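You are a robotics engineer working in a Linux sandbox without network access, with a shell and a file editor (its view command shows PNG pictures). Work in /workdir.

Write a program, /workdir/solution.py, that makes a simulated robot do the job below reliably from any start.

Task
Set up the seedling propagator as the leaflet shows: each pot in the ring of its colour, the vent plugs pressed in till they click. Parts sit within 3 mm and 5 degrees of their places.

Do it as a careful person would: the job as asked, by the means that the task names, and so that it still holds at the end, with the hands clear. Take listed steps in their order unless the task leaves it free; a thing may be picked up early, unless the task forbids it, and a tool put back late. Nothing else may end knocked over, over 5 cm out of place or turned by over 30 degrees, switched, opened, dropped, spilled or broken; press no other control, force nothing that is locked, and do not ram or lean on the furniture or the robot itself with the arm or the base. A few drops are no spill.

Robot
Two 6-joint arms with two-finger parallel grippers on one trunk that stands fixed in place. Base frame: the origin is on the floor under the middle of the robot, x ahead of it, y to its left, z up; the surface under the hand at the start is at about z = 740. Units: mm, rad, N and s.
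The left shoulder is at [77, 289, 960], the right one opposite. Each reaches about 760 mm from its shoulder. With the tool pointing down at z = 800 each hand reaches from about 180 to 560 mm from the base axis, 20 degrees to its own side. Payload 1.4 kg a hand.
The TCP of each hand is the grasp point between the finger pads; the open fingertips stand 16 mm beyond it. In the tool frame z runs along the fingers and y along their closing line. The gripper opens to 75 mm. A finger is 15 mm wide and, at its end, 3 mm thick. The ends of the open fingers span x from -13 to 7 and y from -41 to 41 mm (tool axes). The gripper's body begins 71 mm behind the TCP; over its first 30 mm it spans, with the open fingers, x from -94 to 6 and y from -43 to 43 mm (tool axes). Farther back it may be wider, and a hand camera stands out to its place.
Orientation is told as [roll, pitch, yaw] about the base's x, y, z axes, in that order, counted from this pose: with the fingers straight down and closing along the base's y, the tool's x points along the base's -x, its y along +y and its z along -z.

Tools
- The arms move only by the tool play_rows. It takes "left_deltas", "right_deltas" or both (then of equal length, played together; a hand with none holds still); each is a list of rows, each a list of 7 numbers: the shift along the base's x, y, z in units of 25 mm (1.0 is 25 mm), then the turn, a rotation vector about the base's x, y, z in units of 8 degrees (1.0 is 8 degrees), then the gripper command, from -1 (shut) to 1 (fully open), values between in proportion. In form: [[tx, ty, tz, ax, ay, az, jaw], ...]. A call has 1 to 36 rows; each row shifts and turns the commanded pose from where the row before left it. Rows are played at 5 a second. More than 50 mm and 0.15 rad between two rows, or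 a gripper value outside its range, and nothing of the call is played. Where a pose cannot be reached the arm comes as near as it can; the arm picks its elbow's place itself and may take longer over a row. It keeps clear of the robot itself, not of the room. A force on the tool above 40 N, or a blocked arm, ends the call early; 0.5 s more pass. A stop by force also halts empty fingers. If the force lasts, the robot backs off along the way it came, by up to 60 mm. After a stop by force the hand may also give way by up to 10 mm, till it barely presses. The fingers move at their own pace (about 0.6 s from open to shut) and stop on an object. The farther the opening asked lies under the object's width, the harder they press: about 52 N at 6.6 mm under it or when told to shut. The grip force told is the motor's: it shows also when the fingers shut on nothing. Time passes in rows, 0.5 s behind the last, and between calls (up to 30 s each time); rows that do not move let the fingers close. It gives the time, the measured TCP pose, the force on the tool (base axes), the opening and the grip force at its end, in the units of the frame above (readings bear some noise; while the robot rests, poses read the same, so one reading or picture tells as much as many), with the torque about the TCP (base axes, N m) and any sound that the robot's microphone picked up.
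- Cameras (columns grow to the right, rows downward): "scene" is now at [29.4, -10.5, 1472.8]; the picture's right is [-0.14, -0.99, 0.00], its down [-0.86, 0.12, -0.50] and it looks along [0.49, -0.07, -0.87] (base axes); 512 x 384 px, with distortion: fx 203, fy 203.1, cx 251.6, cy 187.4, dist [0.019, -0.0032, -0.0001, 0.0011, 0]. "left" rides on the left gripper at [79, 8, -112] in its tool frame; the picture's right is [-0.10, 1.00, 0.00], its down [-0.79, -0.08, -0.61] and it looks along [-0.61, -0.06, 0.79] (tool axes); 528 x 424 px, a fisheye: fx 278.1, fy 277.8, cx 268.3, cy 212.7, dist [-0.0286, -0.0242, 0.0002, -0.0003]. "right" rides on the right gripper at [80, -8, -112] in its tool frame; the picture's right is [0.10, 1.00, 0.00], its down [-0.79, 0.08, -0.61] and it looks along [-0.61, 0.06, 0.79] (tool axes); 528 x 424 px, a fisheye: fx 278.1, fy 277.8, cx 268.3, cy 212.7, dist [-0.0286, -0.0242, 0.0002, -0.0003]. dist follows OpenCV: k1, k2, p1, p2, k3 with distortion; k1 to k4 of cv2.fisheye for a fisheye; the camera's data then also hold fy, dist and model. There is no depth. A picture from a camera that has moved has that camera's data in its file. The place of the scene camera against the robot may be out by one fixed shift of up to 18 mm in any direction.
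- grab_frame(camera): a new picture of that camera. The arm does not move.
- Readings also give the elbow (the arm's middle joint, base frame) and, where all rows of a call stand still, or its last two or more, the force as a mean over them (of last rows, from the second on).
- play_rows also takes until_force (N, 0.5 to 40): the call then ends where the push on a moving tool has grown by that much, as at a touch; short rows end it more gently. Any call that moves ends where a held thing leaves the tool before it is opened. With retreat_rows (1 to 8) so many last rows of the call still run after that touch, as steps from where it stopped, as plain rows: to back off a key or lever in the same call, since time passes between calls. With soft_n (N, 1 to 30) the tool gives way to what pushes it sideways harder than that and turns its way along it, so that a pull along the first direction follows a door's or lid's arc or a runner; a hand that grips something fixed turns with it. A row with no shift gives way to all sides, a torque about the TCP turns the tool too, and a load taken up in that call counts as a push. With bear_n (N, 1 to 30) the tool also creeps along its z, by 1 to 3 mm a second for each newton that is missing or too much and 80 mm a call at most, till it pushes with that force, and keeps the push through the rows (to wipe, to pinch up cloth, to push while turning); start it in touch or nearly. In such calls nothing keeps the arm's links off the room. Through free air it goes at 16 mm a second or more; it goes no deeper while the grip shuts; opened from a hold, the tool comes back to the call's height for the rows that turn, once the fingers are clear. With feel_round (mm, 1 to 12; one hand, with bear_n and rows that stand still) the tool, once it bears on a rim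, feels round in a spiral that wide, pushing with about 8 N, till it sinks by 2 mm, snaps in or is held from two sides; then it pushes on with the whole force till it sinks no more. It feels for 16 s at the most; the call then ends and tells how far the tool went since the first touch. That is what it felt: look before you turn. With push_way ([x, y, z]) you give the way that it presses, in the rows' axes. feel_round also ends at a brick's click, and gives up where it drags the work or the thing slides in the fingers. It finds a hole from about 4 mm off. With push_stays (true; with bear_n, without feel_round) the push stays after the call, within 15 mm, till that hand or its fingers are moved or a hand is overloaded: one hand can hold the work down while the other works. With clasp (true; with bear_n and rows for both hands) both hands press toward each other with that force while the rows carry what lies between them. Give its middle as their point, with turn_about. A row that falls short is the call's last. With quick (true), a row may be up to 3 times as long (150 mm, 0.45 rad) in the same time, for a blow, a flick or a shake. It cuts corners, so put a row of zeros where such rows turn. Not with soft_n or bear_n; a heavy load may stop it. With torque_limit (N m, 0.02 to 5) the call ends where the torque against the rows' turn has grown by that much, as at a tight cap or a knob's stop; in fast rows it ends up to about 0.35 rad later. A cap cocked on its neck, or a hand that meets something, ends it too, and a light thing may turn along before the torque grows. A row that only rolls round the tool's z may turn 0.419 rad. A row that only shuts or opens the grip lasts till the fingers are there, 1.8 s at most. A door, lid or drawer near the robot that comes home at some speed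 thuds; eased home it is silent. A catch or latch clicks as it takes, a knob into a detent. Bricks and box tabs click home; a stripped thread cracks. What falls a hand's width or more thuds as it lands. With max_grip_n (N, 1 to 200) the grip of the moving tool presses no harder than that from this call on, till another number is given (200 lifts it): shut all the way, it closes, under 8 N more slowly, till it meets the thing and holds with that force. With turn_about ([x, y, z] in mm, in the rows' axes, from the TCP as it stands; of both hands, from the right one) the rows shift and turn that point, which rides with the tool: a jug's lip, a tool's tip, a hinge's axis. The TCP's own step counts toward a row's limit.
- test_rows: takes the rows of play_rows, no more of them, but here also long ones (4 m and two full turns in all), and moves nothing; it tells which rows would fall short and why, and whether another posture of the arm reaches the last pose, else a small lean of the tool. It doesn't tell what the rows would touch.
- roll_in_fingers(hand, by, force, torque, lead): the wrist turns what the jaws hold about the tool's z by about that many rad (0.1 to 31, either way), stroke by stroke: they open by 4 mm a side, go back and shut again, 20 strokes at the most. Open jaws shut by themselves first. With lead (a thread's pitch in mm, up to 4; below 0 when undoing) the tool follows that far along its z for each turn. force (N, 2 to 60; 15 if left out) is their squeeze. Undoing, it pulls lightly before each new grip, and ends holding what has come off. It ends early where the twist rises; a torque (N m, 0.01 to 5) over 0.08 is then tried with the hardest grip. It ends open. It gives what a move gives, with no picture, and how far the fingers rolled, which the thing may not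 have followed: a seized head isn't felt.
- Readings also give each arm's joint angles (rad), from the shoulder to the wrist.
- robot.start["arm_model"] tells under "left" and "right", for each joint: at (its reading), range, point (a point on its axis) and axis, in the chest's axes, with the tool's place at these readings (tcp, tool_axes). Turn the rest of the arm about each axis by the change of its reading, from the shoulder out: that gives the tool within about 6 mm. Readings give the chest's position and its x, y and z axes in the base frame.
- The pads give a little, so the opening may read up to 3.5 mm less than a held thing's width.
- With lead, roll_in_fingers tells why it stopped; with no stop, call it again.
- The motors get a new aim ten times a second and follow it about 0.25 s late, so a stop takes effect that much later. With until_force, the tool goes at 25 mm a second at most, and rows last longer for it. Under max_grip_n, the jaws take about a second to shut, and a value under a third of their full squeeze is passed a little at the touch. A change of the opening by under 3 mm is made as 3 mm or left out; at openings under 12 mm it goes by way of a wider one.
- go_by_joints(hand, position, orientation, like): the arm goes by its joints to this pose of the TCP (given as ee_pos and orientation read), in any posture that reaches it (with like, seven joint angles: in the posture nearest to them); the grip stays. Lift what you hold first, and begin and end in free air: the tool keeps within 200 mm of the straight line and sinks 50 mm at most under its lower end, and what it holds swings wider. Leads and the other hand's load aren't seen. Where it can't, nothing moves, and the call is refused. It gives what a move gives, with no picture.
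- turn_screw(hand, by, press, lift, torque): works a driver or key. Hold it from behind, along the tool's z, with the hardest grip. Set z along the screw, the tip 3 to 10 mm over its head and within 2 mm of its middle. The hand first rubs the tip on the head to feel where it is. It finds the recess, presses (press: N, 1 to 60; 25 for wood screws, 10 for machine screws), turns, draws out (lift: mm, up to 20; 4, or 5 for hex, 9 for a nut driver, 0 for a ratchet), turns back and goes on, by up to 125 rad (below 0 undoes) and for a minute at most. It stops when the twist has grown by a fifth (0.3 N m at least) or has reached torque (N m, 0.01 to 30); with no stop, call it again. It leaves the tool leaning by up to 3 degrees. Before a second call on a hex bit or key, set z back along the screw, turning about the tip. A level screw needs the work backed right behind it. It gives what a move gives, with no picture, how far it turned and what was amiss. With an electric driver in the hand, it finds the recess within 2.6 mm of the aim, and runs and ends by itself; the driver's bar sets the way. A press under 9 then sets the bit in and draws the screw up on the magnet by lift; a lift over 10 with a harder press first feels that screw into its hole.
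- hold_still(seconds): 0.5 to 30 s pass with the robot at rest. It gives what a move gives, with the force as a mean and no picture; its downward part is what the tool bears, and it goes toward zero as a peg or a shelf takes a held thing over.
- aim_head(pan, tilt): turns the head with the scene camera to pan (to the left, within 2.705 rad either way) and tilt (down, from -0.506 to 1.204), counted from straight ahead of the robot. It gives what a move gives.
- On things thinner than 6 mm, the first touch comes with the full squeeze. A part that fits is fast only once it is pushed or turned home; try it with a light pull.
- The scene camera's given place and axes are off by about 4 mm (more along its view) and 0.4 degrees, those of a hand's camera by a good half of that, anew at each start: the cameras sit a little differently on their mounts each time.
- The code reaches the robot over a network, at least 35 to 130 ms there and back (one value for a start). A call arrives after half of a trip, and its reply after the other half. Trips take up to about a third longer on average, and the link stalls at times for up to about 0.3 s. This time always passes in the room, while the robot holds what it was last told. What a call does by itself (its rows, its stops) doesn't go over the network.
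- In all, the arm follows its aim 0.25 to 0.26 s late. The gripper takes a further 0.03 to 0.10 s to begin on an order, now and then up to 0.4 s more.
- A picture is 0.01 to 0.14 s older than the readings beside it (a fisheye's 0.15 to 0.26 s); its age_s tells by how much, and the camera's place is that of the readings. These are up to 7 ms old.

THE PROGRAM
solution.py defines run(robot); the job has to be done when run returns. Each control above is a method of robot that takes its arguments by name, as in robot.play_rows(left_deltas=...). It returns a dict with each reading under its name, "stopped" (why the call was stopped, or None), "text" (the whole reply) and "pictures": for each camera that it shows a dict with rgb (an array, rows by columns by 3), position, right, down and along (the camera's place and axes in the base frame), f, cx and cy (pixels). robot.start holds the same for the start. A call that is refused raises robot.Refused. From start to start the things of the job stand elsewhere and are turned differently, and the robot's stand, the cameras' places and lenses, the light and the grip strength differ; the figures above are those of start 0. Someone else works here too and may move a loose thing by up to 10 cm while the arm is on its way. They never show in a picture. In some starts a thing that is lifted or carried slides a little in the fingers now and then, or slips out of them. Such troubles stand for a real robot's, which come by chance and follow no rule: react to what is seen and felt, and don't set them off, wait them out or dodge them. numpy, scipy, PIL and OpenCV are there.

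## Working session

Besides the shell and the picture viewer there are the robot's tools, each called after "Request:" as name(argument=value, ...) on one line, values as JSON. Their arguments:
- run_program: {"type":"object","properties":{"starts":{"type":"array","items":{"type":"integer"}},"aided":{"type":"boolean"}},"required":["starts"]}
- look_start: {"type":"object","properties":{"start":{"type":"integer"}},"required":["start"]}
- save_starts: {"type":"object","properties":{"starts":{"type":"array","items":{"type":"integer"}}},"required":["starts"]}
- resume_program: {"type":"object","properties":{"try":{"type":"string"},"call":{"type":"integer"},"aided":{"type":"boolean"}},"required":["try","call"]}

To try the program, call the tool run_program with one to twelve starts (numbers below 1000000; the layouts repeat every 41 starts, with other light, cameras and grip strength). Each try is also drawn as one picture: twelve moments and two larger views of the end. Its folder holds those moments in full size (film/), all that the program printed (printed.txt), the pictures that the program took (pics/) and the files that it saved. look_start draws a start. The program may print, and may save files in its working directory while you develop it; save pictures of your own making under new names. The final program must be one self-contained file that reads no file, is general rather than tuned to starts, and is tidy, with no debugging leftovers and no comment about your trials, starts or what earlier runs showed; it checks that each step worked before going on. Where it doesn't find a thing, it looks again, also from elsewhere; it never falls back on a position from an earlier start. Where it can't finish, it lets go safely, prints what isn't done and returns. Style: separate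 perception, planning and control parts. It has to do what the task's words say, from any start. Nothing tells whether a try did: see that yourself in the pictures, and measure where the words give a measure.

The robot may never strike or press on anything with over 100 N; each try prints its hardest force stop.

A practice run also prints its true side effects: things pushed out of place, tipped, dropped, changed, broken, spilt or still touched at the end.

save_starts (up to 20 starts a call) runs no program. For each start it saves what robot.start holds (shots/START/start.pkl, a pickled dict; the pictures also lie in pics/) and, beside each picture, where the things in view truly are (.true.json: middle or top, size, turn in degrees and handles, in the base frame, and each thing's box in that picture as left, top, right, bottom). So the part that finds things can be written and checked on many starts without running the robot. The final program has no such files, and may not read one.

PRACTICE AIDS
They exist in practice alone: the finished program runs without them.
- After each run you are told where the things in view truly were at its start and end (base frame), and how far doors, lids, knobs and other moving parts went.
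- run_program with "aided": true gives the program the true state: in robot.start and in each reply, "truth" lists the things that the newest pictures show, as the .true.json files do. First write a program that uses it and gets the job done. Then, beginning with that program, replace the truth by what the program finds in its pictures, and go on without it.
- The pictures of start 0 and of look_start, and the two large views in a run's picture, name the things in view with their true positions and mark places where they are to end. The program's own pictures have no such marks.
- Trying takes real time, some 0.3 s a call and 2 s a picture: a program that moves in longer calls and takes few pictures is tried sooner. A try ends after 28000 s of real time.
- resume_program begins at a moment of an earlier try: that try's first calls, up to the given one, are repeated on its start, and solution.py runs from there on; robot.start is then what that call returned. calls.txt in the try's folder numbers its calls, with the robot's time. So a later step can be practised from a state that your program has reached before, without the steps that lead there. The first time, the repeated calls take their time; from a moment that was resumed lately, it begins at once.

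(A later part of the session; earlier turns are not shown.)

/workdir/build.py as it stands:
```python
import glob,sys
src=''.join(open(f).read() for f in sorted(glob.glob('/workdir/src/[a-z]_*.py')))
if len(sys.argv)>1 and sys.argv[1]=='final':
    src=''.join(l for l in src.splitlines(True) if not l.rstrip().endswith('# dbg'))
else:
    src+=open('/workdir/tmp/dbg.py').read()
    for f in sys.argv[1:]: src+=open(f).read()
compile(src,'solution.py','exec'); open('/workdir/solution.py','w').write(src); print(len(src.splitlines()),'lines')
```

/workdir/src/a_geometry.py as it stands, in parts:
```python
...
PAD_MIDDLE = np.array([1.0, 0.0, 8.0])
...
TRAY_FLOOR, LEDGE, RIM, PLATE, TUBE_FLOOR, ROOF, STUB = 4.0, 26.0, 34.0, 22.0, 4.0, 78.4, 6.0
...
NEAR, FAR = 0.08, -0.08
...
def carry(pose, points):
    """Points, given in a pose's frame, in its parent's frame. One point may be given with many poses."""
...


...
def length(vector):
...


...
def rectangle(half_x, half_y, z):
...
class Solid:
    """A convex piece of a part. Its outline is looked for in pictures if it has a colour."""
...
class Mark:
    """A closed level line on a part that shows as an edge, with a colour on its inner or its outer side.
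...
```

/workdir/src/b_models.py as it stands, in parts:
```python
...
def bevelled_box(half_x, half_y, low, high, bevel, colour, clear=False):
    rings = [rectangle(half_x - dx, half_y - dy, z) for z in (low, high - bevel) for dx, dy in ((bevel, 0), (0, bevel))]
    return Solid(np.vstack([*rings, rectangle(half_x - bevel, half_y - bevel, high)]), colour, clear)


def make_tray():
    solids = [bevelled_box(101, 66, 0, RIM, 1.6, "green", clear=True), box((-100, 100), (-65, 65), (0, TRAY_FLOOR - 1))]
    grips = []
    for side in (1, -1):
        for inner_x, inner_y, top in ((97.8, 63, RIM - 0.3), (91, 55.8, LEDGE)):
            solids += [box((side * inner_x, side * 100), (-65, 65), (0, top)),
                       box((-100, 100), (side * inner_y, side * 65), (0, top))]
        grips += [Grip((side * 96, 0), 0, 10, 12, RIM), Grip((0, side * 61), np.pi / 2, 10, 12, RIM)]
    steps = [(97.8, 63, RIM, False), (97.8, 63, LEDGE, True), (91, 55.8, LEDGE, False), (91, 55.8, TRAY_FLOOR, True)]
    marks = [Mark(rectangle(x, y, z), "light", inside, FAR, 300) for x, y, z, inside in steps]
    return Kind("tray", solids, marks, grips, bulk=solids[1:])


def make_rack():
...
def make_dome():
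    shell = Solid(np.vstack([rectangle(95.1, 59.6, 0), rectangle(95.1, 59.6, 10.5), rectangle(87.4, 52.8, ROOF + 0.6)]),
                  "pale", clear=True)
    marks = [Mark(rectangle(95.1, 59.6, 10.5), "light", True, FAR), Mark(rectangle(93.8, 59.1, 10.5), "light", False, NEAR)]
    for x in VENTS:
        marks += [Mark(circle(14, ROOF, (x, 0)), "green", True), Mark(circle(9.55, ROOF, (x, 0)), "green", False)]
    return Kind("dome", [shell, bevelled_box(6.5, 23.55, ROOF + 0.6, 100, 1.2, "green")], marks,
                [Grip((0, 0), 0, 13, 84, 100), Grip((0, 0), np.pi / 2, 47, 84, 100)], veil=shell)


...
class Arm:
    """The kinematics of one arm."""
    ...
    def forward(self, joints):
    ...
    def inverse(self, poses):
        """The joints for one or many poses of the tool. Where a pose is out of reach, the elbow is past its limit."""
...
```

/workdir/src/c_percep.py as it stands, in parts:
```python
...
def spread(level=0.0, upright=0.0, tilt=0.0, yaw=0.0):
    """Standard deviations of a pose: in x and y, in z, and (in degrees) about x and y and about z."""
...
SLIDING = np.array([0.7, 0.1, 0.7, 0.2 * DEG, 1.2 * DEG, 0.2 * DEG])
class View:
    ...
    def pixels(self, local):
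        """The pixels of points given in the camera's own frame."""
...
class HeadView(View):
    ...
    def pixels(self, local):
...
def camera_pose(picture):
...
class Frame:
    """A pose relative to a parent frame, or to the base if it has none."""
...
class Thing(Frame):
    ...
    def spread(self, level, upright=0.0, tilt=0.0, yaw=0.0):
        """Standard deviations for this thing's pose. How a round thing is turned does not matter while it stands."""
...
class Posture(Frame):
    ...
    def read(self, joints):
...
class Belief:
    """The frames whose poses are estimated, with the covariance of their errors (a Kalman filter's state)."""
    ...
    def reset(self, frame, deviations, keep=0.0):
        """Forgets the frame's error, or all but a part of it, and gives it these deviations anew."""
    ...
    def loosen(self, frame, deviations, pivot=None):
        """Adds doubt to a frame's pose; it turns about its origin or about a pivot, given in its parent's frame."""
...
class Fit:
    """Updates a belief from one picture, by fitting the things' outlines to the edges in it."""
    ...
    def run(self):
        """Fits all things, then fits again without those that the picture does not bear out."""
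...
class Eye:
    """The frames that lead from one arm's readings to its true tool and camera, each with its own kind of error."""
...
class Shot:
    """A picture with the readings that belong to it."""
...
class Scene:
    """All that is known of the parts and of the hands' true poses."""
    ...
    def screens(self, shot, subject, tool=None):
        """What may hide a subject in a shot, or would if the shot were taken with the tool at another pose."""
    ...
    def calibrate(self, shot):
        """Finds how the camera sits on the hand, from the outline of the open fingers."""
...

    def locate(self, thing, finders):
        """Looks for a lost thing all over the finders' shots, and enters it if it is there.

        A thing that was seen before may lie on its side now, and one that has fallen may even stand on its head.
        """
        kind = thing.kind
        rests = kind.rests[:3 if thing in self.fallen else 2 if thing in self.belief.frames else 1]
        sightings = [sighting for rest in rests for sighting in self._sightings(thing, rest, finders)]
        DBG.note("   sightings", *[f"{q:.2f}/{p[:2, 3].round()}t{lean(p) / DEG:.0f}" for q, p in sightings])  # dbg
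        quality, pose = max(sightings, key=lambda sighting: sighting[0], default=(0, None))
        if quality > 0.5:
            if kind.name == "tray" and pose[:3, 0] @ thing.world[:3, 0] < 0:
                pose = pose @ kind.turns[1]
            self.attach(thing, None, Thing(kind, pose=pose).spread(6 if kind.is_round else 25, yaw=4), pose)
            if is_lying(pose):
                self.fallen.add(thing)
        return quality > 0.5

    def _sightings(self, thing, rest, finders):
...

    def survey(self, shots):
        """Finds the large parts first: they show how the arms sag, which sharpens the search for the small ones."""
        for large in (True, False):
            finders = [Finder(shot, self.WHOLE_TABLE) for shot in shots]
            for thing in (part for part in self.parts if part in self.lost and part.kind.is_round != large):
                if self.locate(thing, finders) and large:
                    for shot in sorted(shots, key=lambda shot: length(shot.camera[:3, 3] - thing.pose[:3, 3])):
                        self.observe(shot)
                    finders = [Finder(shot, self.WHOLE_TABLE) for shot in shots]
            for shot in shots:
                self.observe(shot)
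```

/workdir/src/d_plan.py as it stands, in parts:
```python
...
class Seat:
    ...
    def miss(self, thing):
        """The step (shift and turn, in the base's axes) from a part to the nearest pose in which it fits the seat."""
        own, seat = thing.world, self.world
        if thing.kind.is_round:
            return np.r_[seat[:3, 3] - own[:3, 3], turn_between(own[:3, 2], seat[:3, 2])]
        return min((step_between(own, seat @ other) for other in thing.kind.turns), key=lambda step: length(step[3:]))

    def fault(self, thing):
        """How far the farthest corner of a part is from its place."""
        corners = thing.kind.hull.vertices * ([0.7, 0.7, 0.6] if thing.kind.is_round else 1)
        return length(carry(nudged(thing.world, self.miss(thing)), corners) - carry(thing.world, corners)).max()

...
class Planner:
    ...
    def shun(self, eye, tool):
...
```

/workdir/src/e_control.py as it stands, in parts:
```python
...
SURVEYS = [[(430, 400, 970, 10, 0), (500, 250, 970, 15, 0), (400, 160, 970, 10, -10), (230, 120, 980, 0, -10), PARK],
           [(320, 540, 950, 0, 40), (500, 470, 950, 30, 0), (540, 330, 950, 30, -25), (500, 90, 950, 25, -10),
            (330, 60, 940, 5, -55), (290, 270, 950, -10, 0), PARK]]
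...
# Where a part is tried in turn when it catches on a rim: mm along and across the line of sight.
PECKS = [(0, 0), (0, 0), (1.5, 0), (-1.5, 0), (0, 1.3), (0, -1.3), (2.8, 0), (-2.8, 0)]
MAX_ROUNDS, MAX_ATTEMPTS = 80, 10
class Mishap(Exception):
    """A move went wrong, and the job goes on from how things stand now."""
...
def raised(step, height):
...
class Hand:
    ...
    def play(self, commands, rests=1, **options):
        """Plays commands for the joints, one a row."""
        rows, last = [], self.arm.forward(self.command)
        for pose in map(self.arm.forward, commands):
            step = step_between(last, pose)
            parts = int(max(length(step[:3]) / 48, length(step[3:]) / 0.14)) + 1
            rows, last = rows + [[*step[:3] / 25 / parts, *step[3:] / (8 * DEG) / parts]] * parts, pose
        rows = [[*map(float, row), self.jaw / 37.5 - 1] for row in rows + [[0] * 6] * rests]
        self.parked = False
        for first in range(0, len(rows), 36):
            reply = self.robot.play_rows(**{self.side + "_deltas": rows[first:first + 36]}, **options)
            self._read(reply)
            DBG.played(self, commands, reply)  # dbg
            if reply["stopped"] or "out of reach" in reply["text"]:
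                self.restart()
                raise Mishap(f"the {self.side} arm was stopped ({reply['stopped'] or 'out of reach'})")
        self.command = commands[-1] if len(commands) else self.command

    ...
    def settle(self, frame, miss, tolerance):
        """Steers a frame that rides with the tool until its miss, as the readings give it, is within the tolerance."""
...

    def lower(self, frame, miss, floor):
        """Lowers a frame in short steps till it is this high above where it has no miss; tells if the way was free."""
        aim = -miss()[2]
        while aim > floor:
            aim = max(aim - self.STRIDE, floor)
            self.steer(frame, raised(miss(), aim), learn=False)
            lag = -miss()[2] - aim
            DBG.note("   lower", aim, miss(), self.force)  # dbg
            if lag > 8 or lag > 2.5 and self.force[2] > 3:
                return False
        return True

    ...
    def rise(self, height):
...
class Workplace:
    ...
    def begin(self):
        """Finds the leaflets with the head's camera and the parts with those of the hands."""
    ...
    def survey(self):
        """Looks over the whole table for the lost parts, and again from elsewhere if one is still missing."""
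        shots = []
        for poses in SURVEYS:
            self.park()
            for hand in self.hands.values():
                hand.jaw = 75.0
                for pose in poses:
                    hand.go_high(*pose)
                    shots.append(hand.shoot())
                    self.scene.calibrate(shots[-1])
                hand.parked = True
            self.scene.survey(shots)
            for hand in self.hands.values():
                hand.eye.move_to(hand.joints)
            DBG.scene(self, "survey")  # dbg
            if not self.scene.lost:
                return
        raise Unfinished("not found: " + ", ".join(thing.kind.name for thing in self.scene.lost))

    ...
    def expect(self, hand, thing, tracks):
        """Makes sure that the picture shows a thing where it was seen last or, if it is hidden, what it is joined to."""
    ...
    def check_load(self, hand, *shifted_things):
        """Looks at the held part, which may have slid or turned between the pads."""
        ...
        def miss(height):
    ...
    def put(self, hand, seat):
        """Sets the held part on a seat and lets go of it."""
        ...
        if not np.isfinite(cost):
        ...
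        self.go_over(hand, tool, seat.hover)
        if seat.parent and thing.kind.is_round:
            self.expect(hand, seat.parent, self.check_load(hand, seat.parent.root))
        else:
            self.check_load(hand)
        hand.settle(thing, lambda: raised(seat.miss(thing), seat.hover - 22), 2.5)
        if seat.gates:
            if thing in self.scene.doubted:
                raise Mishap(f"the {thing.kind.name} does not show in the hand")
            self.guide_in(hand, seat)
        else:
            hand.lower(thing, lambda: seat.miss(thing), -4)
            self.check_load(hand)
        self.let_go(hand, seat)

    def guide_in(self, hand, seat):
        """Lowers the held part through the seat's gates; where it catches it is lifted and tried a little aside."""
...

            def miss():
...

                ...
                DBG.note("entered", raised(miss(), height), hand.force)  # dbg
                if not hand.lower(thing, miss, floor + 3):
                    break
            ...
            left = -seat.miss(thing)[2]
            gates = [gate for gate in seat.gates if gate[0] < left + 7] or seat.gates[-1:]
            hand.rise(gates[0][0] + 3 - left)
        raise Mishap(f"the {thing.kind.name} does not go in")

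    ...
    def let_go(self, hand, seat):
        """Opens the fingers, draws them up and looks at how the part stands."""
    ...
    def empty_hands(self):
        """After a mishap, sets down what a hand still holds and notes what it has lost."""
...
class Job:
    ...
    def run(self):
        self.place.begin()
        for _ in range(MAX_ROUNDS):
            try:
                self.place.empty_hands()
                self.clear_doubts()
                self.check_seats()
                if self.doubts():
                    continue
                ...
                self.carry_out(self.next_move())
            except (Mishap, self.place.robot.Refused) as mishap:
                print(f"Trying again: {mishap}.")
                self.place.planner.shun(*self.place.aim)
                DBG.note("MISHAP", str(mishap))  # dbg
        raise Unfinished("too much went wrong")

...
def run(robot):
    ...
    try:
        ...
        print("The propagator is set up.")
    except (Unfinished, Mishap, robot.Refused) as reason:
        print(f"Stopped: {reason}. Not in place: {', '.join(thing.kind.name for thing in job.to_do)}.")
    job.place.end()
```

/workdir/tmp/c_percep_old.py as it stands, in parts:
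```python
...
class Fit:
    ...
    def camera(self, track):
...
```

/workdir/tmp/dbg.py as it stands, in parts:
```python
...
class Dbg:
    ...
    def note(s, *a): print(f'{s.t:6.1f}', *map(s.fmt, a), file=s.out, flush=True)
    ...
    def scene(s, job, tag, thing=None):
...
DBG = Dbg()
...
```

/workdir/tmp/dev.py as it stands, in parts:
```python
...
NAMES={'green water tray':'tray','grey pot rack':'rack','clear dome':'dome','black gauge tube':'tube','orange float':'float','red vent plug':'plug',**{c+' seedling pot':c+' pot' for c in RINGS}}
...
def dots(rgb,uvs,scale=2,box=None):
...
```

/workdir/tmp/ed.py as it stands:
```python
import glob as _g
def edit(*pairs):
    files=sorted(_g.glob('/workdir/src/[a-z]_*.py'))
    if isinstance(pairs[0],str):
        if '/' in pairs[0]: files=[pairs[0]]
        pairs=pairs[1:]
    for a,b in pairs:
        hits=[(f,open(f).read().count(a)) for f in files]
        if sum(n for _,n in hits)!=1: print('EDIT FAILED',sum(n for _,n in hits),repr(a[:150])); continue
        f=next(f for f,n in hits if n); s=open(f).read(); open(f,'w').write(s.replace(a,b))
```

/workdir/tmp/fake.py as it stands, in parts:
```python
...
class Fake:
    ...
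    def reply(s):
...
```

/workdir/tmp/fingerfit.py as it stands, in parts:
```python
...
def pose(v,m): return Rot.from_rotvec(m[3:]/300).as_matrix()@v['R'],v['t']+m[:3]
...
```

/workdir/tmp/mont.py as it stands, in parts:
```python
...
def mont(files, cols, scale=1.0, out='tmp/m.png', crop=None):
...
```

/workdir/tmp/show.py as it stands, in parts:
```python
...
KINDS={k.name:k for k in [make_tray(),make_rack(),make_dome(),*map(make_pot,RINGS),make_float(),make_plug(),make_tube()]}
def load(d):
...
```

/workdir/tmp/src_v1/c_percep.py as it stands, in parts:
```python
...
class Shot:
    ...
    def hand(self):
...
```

```bash
cd /workdir && export OMP_NUM_THREADS=1 && cat > tmp/e.py <<'E'
exec(open('tmp/ed.py').read())
edit(('''    rings = [rectangle(half_x - dx, half_y - dy, z) for z in (low, high - bevel) for dx, dy in ((bevel, 0), (0, bevel))]
    return Solid(np.vstack([*rings, rectangle(half_x - bevel, half_y - bevel, high)]), colour, clear)
''','''    sides = [rectangle(half_x - dx, half_y - bevel + dx, z) for z in (low + bevel, high - bevel) for dx in (0, bevel)]
    ends = [rectangle(half_x - bevel, half_y - bevel, z) for z in (low, high)]
    return Solid(np.vstack(sides + ends), colour, clear)
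'''),
('bevelled_box(6.5, 23.55, ROOF + 0.6, 100, 1.2, "green")','bevelled_box(6.5, 23.55, ROOF - 0.6, 100, 1.2, "green")'),
('''    marks = [Mark(rectangle(x, y, z), "light", inside, FAR, 300) for x, y, z, inside in steps]
''','''    marks = [Mark(rectangle(x, y, z), "light", inside, FAR, 300) for x, y, z, inside in steps]
    marks += [Mark(rectangle(100.6, 65.6, RIM - 1.2), "light", True, NEAR, 200),
              Mark(rectangle(97.8, 63, RIM), "light", False, NEAR, 200)]
'''),
('PECKS = [(0, 0), (0, 0), (1.5, 0), (-1.5, 0), (0, 1.3), (0, -1.3), (2.8, 0), (-2.8, 0)]','PECKS = [(0, 0), (0, 0), (-1.5, 0), (1.5, 0), (0, 1.3), (0, -1.3), (-2.8, 0), (2.8, 0)]'),
('''    def lower(self, frame, miss, floor):
        """Lowers a frame in short steps till it is this high above where it has no miss; tells if the way was free."""
''','''    def lower(self, frame, miss, floor, gate=0.0):
        """Lowers a frame in short steps till it is this high above where it has no miss; tells if the way was free.

        Once it is well past the height of a gate, it is pushed on against some rubbing.
        """
'''),
('''            if lag > 8 or lag > 2.5 and self.force[2] > 3:
''','''            if lag > 8 or lag > 2.5 and self.force[2] > (6 if aim + lag < gate - 3 else 3):
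'''),
('hand.lower(thing, miss, floor + 3)','hand.lower(thing, miss, floor + 3, height)'),
('''        if seat.parent and thing.kind.is_round:
            self.expect(hand, seat.parent, self.check_load(hand, seat.parent.root))
        else:
            self.check_load(hand)
        hand.settle(thing, lambda: raised(seat.miss(thing), seat.hover - 22), 2.5)
        if seat.gates:
            if thing in self.scene.doubted:
                raise Mishap(f"the {thing.kind.name} does not show in the hand")
            self.guide_in(hand, seat)
        else:
            hand.lower(thing, lambda: seat.miss(thing), -4)
            self.check_load(hand)
        self.let_go(hand, seat)
''','''        self.come_near(hand, seat)
        if seat.gates:
            self.guide_in(hand, seat)
        else:
            hand.lower(thing, lambda: seat.miss(thing), -4)
            self.check_load(hand)
        self.let_go(hand, seat)

    def come_near(self, hand, seat):
        """Looks at the held part and its seat from the height at which both show well, then goes most of the way down."""
        thing = hand.held
        if seat.parent and thing.kind.is_round:
            self.expect(hand, seat.parent, self.check_load(hand, seat.parent.root))
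        else:
            self.check_load(hand)
        if seat.parent and thing in self.scene.doubted:
            raise Mishap(f"the {thing.kind.name} does not show in the hand")
        hand.settle(thing, lambda: raised(seat.miss(thing), seat.hover - 22), 2.5)
'''),
('''            gates = [gate for gate in seat.gates if gate[0] < left + 7] or seat.gates[-1:]
            hand.rise(gates[0][0] + 3 - left)
''','''            if thing.kind.is_round:
                hand.rise(seat.hover - left)
                self.scene.belief.loosen(thing, 2 * SLIDING, PAD_MIDDLE)
                self.come_near(hand, seat)
            else:
                gates = [gate for gate in seat.gates if gate[0] < left + 7] or seat.gates[-1:]
                hand.rise(gates[0][0] + 3 - left)
'''))
E
python tmp/e.py; cat tmp/fake_lie.py | head -40
```

```text
# planner on lying parts, perception stubbed: START seed
import sys; args=sys.argv[1:]; sys.argv=sys.argv[:1]+['lie']
src=open('/workdir/tmp/fake.py').read(); exec(src[:src.index('import io')])
import io
_sv=Scene.survey
def sv(self,shots):
    _sv(self,shots)
    for t in self.parts:
        if t.kind.name in('float','tube','plug','blue pot'):
            k=1 if t.kind.name!='plug' or rng.random()<.5 else 2
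            p=make_pose(t.world[:3,3],about_z(rng.uniform(0,6.3)))@t.kind.rests[k].pose
            t.pose=shifted(p,(t.world[:3,3]-carry(p,t.kind.hull.centre))*[1,1,0])
            OUT.append(f'[{t.kind.name[:2]}{k} {t.pose[:2,3].round()} {np.degrees(np.arctan2(*t.pose[1::-1,2])).round()}]')
Scene.survey=sv
for n in map(int,args):
    rng=np.random.default_rng(n); R=Fake(n); t0=time.time(); OUT=[]; b=io.StringIO()
    with contextlib.redirect_stdout(b): run(R)
    print(n,'cpu',round(time.time()-t0),*OUT,*[l for l in b.getvalue().splitlines() if not l.startswith(('leaflet','The prop'))],flush=True)
```

```bash
cd /workdir && export OMP_NUM_THREADS=1 OPENBLAS_NUM_THREADS=1 && cat > tmp/e.py <<'E'
exec(open('tmp/ed.py').read())
edit(('''        self.place.begin()
        for _ in range(MAX_ROUNDS):
            try:
                self.place.empty_hands()
''','''        for _ in range(MAX_ROUNDS):
            try:
                if not self.place.planner:
                    self.place.begin()
                self.place.empty_hands()
'''),
('''            except (Mishap, self.place.robot.Refused) as mishap:
                print(f"Trying again: {mishap}.")
                self.place.planner.shun(*self.place.aim)
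''','''            except (Mishap, self.place.robot.Refused, np.linalg.LinAlgError) as mishap:
                print(f"Trying again: {mishap}.")
                if self.place.aim:
                    self.place.planner.shun(*self.place.aim)
'''),
('''    except (Unfinished, Mishap, robot.Refused) as reason:
''','''    except Exception as reason:
        DBG.note(traceback.format_exc())  # dbg
'''),
('''                raise Mishap(f"the {self.side} arm was stopped ({reply['stopped'] or 'out of reach'})")
''','''                reason = (reply["stopped"] or "out of reach").split(": ")[-1].split(";")[0]
                raise Mishap(f"the {self.side} arm was stopped ({reason})")
'''))
E
python tmp/e.py; python build.py && timeout 500 python tmp/smoke.py 018_start29 45 6 2>&1 | tail -8; cat tmp/fakeall.sh; python tmp/fake.py 3 2>&1 | tail -3 | cut -c1-400
```

```text
2177 lines
Stopped: not found: orange pot. Not in place: rack, tube, float, yellow pot, white pot, blue pot, orange pot, dome, plug, plug.
    ~~~~~~~~~~~^^
  File "/workdir/src/e_control.py", line 277, in survey
    raise Unfinished("not found: " + ", ".join(thing.kind.name for thing in self.scene.lost))
Unfinished: not found: orange pot

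 126.8 END cpu 46 pics 24

export OMP_NUM_THREADS=1 OPENBLAS_NUM_THREADS=1; cd /workdir
python tmp/fake.py $(seq 0 2 28) > tmp/f0.txt 2>&1 &
python tmp/fake.py $(seq 1 2 29) > tmp/f1.txt 2>&1; wait
cat tmp/f0.txt tmp/f1.txt | sort -n | sed -E 's/ [a-z]{2}:[lr][0-9]+\/-?[0-9]+\([012]\.[0-9]\)( |$)/ /g; s/ [a-z]{2}:[lr][0-9]+\/-?[0-9]+\([012]\.[0-9]\)( |$)/ /g; s/ [a-z]{2}:[lr][0-9]+\/-?[0-9]+\([012]\.[0-9]\)( |$)/ /g; s/calls.*cpu//' | cut -c1-400
3 sim 106 calls 33 pics 19 cpu 10 ra:r7/15(0.2) Stopped: <lambda>() takes 4 positional arguments but 5 were given. Not in place: rack, tube, float, yellow pot, white pot, blue pot, orange pot, dome, plug, plug.
```

```bash
cd /workdir && export OMP_NUM_THREADS=1 OPENBLAS_NUM_THREADS=1 && cat tmp/dettest.py; grep -n "lower" tmp/fake*.py; head -14 tmp/dbg.txt 2>/dev/null | cut -c1-200; ls -t $(find . -name dbg.txt -newer tmp/e.py) | head
```

```text
exec(open('/workdir/tmp/dev.py').read())
K=[make_tray(),make_rack(),make_dome(),*map(make_pot,('yellow','blue','orange')),make_float(),make_plug(),make_plug(),make_pot('white'),make_tube()]
_s=Scene.support
def sup(self,thing,pose,shots):
    kind=thing.kind
    q,pose=_s(self,thing,pose,shots); SUP.setdefault(kind.name,[]).append(f'{q:.2f}/{min(length(pose[:2,3]-T[:2,3]) for n,T in TR if n==kind.name):.0f}'); return q,pose
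Scene.support=sup
for s in map(int,sys.argv[1:]):
    st,L=pickle.load(open(f'runs/010_start{s}/log.pkl','rb')); TR=truth(s); t0=time.time(); SUP={}
    things=[Thing(k) for k in K]
    sc=Scene(things); eyes={a:Eye(Arm(a),inverse(tool_of(st,a))@cam_of(st['pictures'][a]),sc.belief) for a in('left','right')}; shots=[]; m0={a:e.camera.pose for a,e in eyes.items()}
    for e in L:
        for side,p in e.get('pics',{}).items():
            ey=eyes[side]; ey.posture.read(ey.posture.arm.inverse(tool_of(e['r'],side))); shots.append(Shot(ey,p,e['r'][side+'_opening'],None))
            sc.calibrate(shots[-1])
    sc.survey(shots)
    print('start',s,round(time.time()-t0),'s','doubted',[t.kind.name for t in sc.doubted])
    for t in things:
        if t not in sc.things: print('  MISSING',t.kind.name,SUP.get(t.kind.name)); continue
        T=min((T for n,T in TR if n==t.kind.name),key=lambda T:length(T[:2,3]-t.pose[:2,3]))
        print(f'  {t.kind.name:11}',(t.pose[:2,3]-T[:2,3]).round(1),'' if t.kind.is_round else round(((heading(t.pose)-heading(T))/DEG+90)%180-90,1),*SUP.get(t.kind.name,[]))
import resource; print('peak MB',resource.getrusage(resource.RUSAGE_SELF).ru_maxrss//1024)
tmp/fake.py:50:_lower=Hand.lower
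tmp/fake.py:51:Hand.lower=lambda s,f,m,floor:_lower(s,f,m,max(floor,0))
tmp/fake_top.py:50:_lower=Hand.lower
tmp/fake_top.py:51:Hand.lower=lambda s,f,m,floor:_lower(s,f,m,max(floor,0))
solution.py
tmp
runs
src
build.py
shots
pics
start0
```

```bash
cd /workdir && export OMP_NUM_THREADS=1 OPENBLAS_NUM_THREADS=1 && sed -i 's/Hand.lower=lambda s,f,m,floor:_lower(s,f,m,max(floor,0))/Hand.lower=lambda s,f,m,floor,*a:_lower(s,f,m,max(floor,0),*a)/' tmp/fake.py tmp/fake_top.py && cat > tmp/surv.py <<'E'
# replays the first survey of logged runs: margins of true and false sightings
exec(open('/workdir/tmp/asheld.py').read().split("if 'asheld'")[0])
_s=Scene._sightings
def sightings(self,thing,rest,finders):
    r=_s(self,thing,rest,finders); SUP[thing]=r; return r
Scene._sightings=sightings
order=['tray','rack','dome','yellow pot','blue pot','orange pot','float','plug','plug','white pot','tube']
for d in sys.argv[1:]:
    d=d if '/' in d else 'runs/'+d; S=load(d); st=pickle.load(open(f"/workdir/shots/{int(d.split('start')[1])%41}/start.pkl",'rb')); SUP={}
    things=[Thing(KINDS[k]) for k in order]; sc=Scene(things); shots=[]; eyes={}; TR=[]
    for n in range(1,11):
        s=S[n]; a=s['side']; TR+=s['truth']
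        if a not in eyes: eyes[a]=Eye(Arm(a),inverse(Arm(a).forward(s['joints']))@camera_pose(s['pic']),sc.belief)
        eyes[a].posture.read(s['joints']); shots.append(Shot(eyes[a],dict(s['pic'],rgb=cv2.imread(s['file'])[...,::-1]),s['opening'],None)); sc.calibrate(shots[-1])
    sc.survey(shots); out=[]
    for t in things:
        dist=lambda p:min([length(p[:2,3]-x['centre'][:2]) for x in TR if NAMES.get(x['name'])==t.kind.name] or [999])
        good=max([q for q,p in SUP[t] if dist(p)<16],default=0); bad=max([q for q,p in SUP[t] if dist(p)>=16],default=0)
        if good<0.68 or bad>good-0.25 or t in sc.lost or dist(t.pose)>7: out.append(f"{t.kind.name}:{good:.2f}/{bad:.2f}"+('LOST' if t in sc.lost else f' d{dist(t.pose):.0f}'))
    print(d.split('/')[-1],*out,'doubted:'+','.join(t.kind.name for t in sc.doubted) if sc.doubted else '',flush=True)
E
time (python tmp/surv.py $(ls runs | grep -E "^(017|018)") > tmp/o1.txt 2>&1 & python tmp/surv.py $(ls runs | grep -E "^(023|026|028)") > tmp/o2.txt 2>&1; wait); cat tmp/o1.txt tmp/o2.txt
```

```text
Traceback (most recent call last):
  File "/workdir/tmp/surv.py", line 15, in <module>
    sc.survey(shots); out=[]
    ~~~~~~~~~^^^^^^^
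  File "/workdir/src/c_percep.py", line 642, in survey
    if self.locate(thing, finders) and large:
       ~~~~~~~~~~~^^^^^^^^^^^^^^^^
  File "/workdir/src/c_percep.py", line 606, in locate
    DBG.note("   sightings", *[f"{q:.2f}/{p[:2, 3].round()}t{lean(p) / DEG:.0f}" for q, p in sightings])  # dbg
    ^^^
NameError: name 'DBG' is not defined. Did you mean: 'DEG'?
Traceback (most recent call last):
  File "/workdir/tmp/surv.py", line 15, in <module>
    sc.survey(shots); out=[]
    ~~~~~~~~~^^^^^^^
  File "/workdir/src/c_percep.py", line 642, in survey
    if self.locate(thing, finders) and large:
       ~~~~~~~~~~~^^^^^^^^^^^^^^^^
  File "/workdir/src/c_percep.py", line 606, in locate
    DBG.note("   sightings", *[f"{q:.2f}/{p[:2, 3].round()}t{lean(p) / DEG:.0f}" for q, p in sightings])  # dbg
    ^^^
NameError: name 'DBG' is not defined. Did you mean: 'DEG'?
real	0m5.967s
user	0m10.351s
sys	0m0.429s
```

```bash
cd /workdir && export OMP_NUM_THREADS=1 OPENBLAS_NUM_THREADS=1 && sed -i 's/^_s=Scene._sightings/DBG=types.SimpleNamespace(note=lambda *a:None)\n_s=Scene._sightings/' tmp/surv.py && time (python tmp/surv.py $(ls runs | grep -E "^(017|018)") > tmp/o1.txt 2>&1 & python tmp/surv.py $(ls runs | grep -E "^(023|026|028)") > tmp/o2.txt 2>&1; wait); cat tmp/o1.txt tmp/o2.txt
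```

```text
Still running in the background as job /tmp/bash_jobs.1000/e15eaa6beb89 (pid 8823).
```

```bash
cd /workdir && cat tmp/o1.txt tmp/o2.txt
```

```text
017_start1 tray:0.97/0.75 d3 
017_start10 tray:0.89/0.94 d1 white pot:0.71/0.47 d0 
017_start15 tray:0.88/0.72 d1 
017_start17 tray:0.86/0.88 d1 
017_start21 tray:0.98/0.82 d1 
017_start26 white pot:0.59/0.40 d3 
017_start4 tray:0.00/0.92 d0 
017_start5 tray:0.79/0.84 d2 white pot:0.69/0.45 d1 
018_start12 tray:0.78/0.96 d2 
018_start13 tray:0.90/0.88 d2 
018_start14 tray:0.00/0.94 d2 
018_start15 tray:0.89/0.76 d1 white pot:0.68/0.40 d2 
018_start17 tray:0.85/0.88 d1 
018_start22 tray:0.00/0.87 d1 
018_start23 tray:0.88/0.81 d1 
018_start26 tray:0.96/0.72 d2 white pot:0.54/0.42 d3 
018_start28 
018_start29 tray:0.98/0.81 d3 orange pot:0.48/0.00LOST white pot:0.65/0.42 d5 
018_start5 
018_start8 tray:0.00/0.95 d2 
023_start1 tray:0.96/0.75 d3 
023_start12 tray:0.77/0.95 d1 
023_start14 tray:0.00/0.89 d1 
023_start17 tray:0.87/0.89 d1 
023_start22 tray:0.87/0.77 d1 
023_start26 white pot:0.56/0.44 d3 
023_start28 
023_start5 
026_start11 
026_start7 tray:0.91/0.86 d2 
028_start0 white pot:0.66/0.36 d2 
028_start19 tray:0.58/0.97 d2 
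028_start22 tray:0.86/0.77 d1 
028_start25 tray:0.91/0.92 d1 rack:0.61/0.93 d3 
028_start5 tray:0.00/0.84 d2 white pot:0.67/0.46 d2 
028_start6 tray:0.71/0.99 d1 
```

```bash
cd /workdir && export OMP_NUM_THREADS=1 OPENBLAS_NUM_THREADS=1 && cat > tmp/surv2.py <<'E'
src=open('/workdir/tmp/surv.py').read(); name=sys_name=__import__('sys').argv.pop(); exec(src[:src.index("    sc.survey(shots)")]+"    sc.survey(shots)\n")
t=[t for t in things if t.kind.name==name][0]; q,pose=max(SUP[t],key=lambda x:x[0]); ims=[]
guess,belief=Thing(t.kind,pose=pose),Belief(); belief.reset(guess,guess.spread(6,yaw=4))
for shot in sorted(shots,key=lambda s:length(s.camera[:3,3]-pose[:3,3])):
    belief.loosen(guess,spread(1.2,0.5)); k=Fit(shot.view,Frame(pose=shot.camera),belief,[guess],sc.screens(shot,t)).run()[guess]
    print(shots.index(shot),k.count,f'match {k.match:.2f} fill {k.fill:.2f} q {k.quality:.2f} view {k.in_view:.2f}',guess.pose[:2,3].round())
    if k.count>=10:
        c=shot.view.pixels(carry(inverse(shot.camera),guess.middle)); ims.append(dots(shot.view.rgb,[(shot.view.pixels(carry(inverse(shot.camera)@guess.world,k.points)),(0,0,255))],4,(c[0]-35,c[1]-35,c[0]+35,c[1]+35)))
mont(ims,5)
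E
python tmp/surv2.py 018_start29 "orange pot"; cp tmp/m.png tmp/m1.png; python tmp/surv2.py 018_start26 "white pot"; python -c "
import cv2,numpy as np
a,b=cv2.imread('tmp/m1.png'),cv2.imread('tmp/m.png'); w=max(a.shape[1],b.shape[1]); cv2.imwrite('tmp/m.png',np.vstack([np.pad(x,((0,0),(0,w-x.shape[1]),(0,0))) for x in (a,b)]))"
```

```text
5 0 match 0.00 fill 0.00 q 0.00 view 0.00 [ 199. -542.]
9 37 match 0.65 fill 0.85 q 0.65 view 1.00 [ 200. -542.]
6 0 match 0.00 fill 0.00 q 0.00 view 0.00 [ 200. -542.]
7 0 match 0.00 fill 0.00 q 0.00 view 0.00 [ 200. -542.]
8 0 match 0.00 fill 0.00 q 0.00 view 0.00 [ 200. -542.]
3 5 match 0.00 fill 0.00 q 0.00 view 0.00 [ 200. -542.]
2 0 match 0.00 fill 0.00 q 0.00 view 0.00 [ 200. -542.]
1 0 match 0.00 fill 0.00 q 0.00 view 0.00 [ 200. -542.]
0 0 match 0.00 fill 0.00 q 0.00 view 0.00 [ 200. -542.]
4 0 match 0.00 fill 0.00 q 0.00 view 0.00 [ 200. -542.]
6 32 match 0.70 fill 0.84 q 0.70 view 1.00 [ 557. -400.]
5 31 match 0.63 fill 0.55 q 0.55 view 1.00 [ 559. -398.]
7 26 match 0.69 fill 0.72 q 0.69 view 1.00 [ 558. -400.]
9 23 match 0.49 fill 0.48 q 0.36 view 0.97 [ 557. -399.]
8 21 match 0.68 fill 0.61 q 0.68 view 0.90 [ 558. -399.]
2 19 match 0.71 fill 0.39 q 0.38 view 0.83 [ 558. -400.]
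1 0 match 0.00 fill 0.00 q 0.00 view 0.00 [ 558. -400.]
3 18 match 0.79 fill 0.55 q 0.69 view 0.79 [ 557. -400.]
0 0 match 0.00 fill 0.00 q 0.00 view 0.00 [ 557. -400.]
4 0 match 0.00 fill 0.00 q 0.00 view 0.00 [ 557. -400.]
```

View /workdir/tmp/m.png

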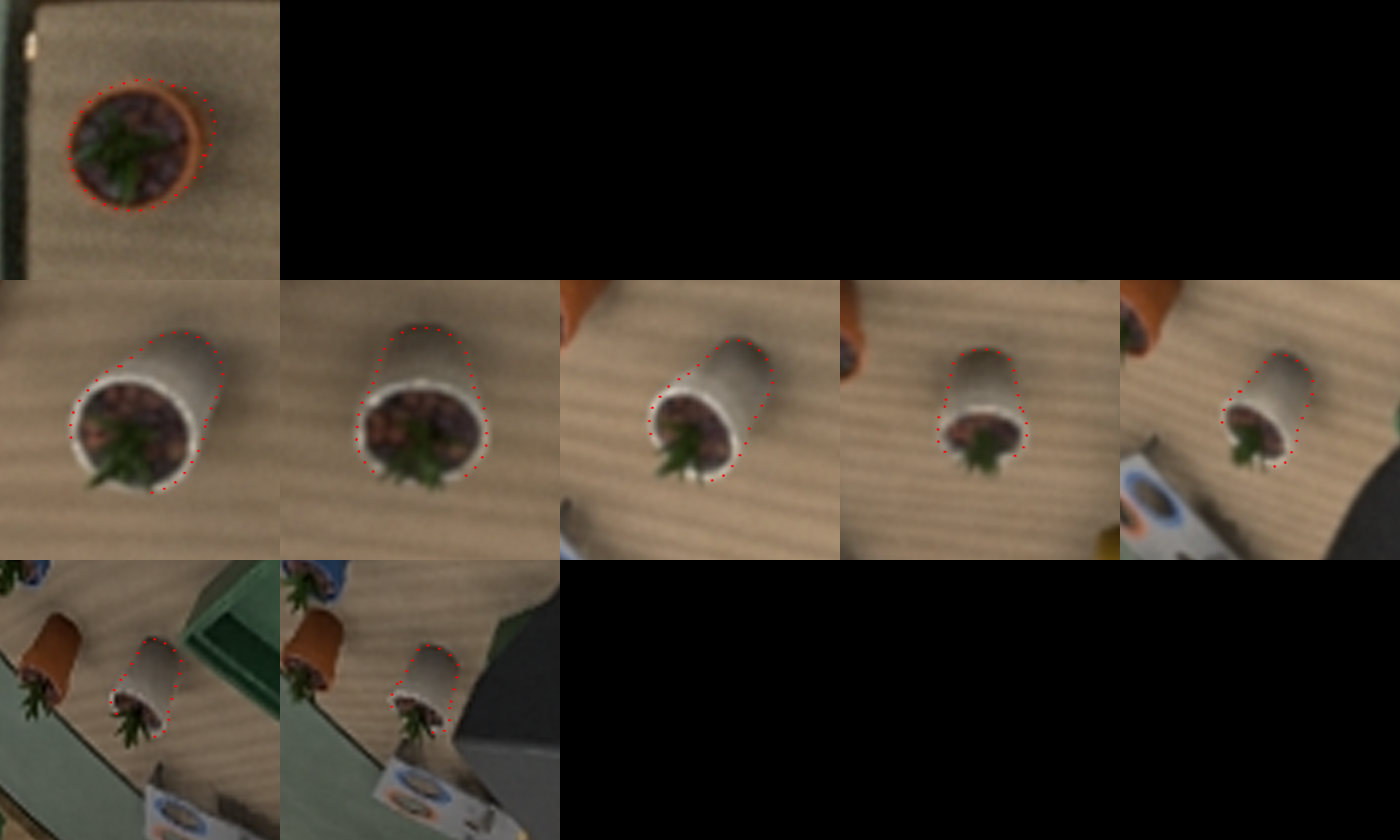

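```bash
cd /workdir && export OMP_NUM_THREADS=1 OPENBLAS_NUM_THREADS=1 && cat > tmp/e.py <<'E'
exec(open('tmp/ed.py').read())
edit(('def locate(self, thing, finders):','def locate(self, thing, finders, least=0.5):'),
('''        if quality > 0.5:
            if kind.name''','''        if quality > least:
            if kind.name'''),
('        return quality > 0.5\n','        return quality > least\n'),
('    def survey(self, shots):','    def survey(self, shots, least):'),
('self.locate(thing, finders) and large','self.locate(thing, finders, least) and large'),
('''        """Looks over the whole table for the lost parts, and again from elsewhere if one is still missing."""
        shots = []
        for poses in SURVEYS:
''','''        """Looks over the whole table for the lost parts; if one is missing, again from elsewhere and less strictly."""
        shots = []
        for poses, least in zip(SURVEYS, (0.5, 0.35)):
'''),
('self.scene.survey(shots)\n','self.scene.survey(shots, least)\n'))
E
python tmp/e.py; grep -n "survey" tmp/fake*.py tmp/surv.py | cut -c1-160; sed -i 's/sc.survey(shots)/sc.survey(shots,0.5)/g' tmp/surv.py tmp/surv2.py
```

```text
tmp/fake.py:36:def _survey(self,shots):
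tmp/fake.py:41:Scene.observe=_obs; Scene.survey=_survey; Scene.calibrate=lambda s,shot:True; Scene.refit=_refit
tmp/fake_lie.py:5:_sv=Scene.survey
tmp/fake_lie.py:14:Scene.survey=sv
tmp/fake_lie2.py:5:_sv=Scene.survey
tmp/fake_lie2.py:14:Scene.survey=sv
tmp/fake_top.py:36:def _survey(self,shots):
tmp/fake_top.py:41:Scene.observe=_obs; Scene.survey=_survey; Scene.calibrate=lambda s,shot:True; Scene.refit=_refit
tmp/surv.py:1:# replays the first survey of logged runs: margins of true and false sightings
tmp/surv.py:16:    sc.survey(shots); out=[]
```

```bash
cd /workdir && export OMP_NUM_THREADS=1 OPENBLAS_NUM_THREADS=1 && sed -i 's/def _survey(self,shots):/def _survey(self,shots,least=0):/' tmp/fake.py tmp/fake_top.py && sed -i 's/def sv(self,shots):/def sv(self,shots,least=0):/' tmp/fake_lie*.py && python build.py && (timeout 500 python tmp/smoke.py 028_start6 45 4 2>&1 | tail -5 & python tmp/fake.py 3 2>&1 | tail -3 | cut -c1-400; wait)
```

```text
2177 lines
3 sim 549 calls 232 pics 107 cpu 17 ra:r7/15(0.2) tu:l22/10(0.2) fl:r12/20(1.1) bl:r42/15(0.1) ye:r42/15(0.1) wh:l42/15(0.3) or:r42/-10(2.4) do:l47/10(0.0) pl:l28/10(0.0) pl:l28/10(0.0)
 198.2   #43 m5 rack 419/0.83 e[-0.2 -1.5 -0.6]y0.3t0.2/0 tray 232/0.90 e[-0.2 -1.   0.1]y0.2t0.1/0
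 199.6   #44 m1 rack 418/0.94 e[ 0.4 -1.9 -0.4]y0.3t0.3/0 tray 382/0.77 e[-0.2 -0.9  0.2]y0.2t0.1/0
 200.8   #45 m1 rack 418/0.94 e[ 0.3 -1.4  0.1]y0.2t0.1/0 tray 382/0.77 e[-0.2 -0.9  0.3]y0.1t0.1/0
 202.0 entered [0.1 0.  2.5][-0.3  0.5 -0. ] [0 0 0]
```

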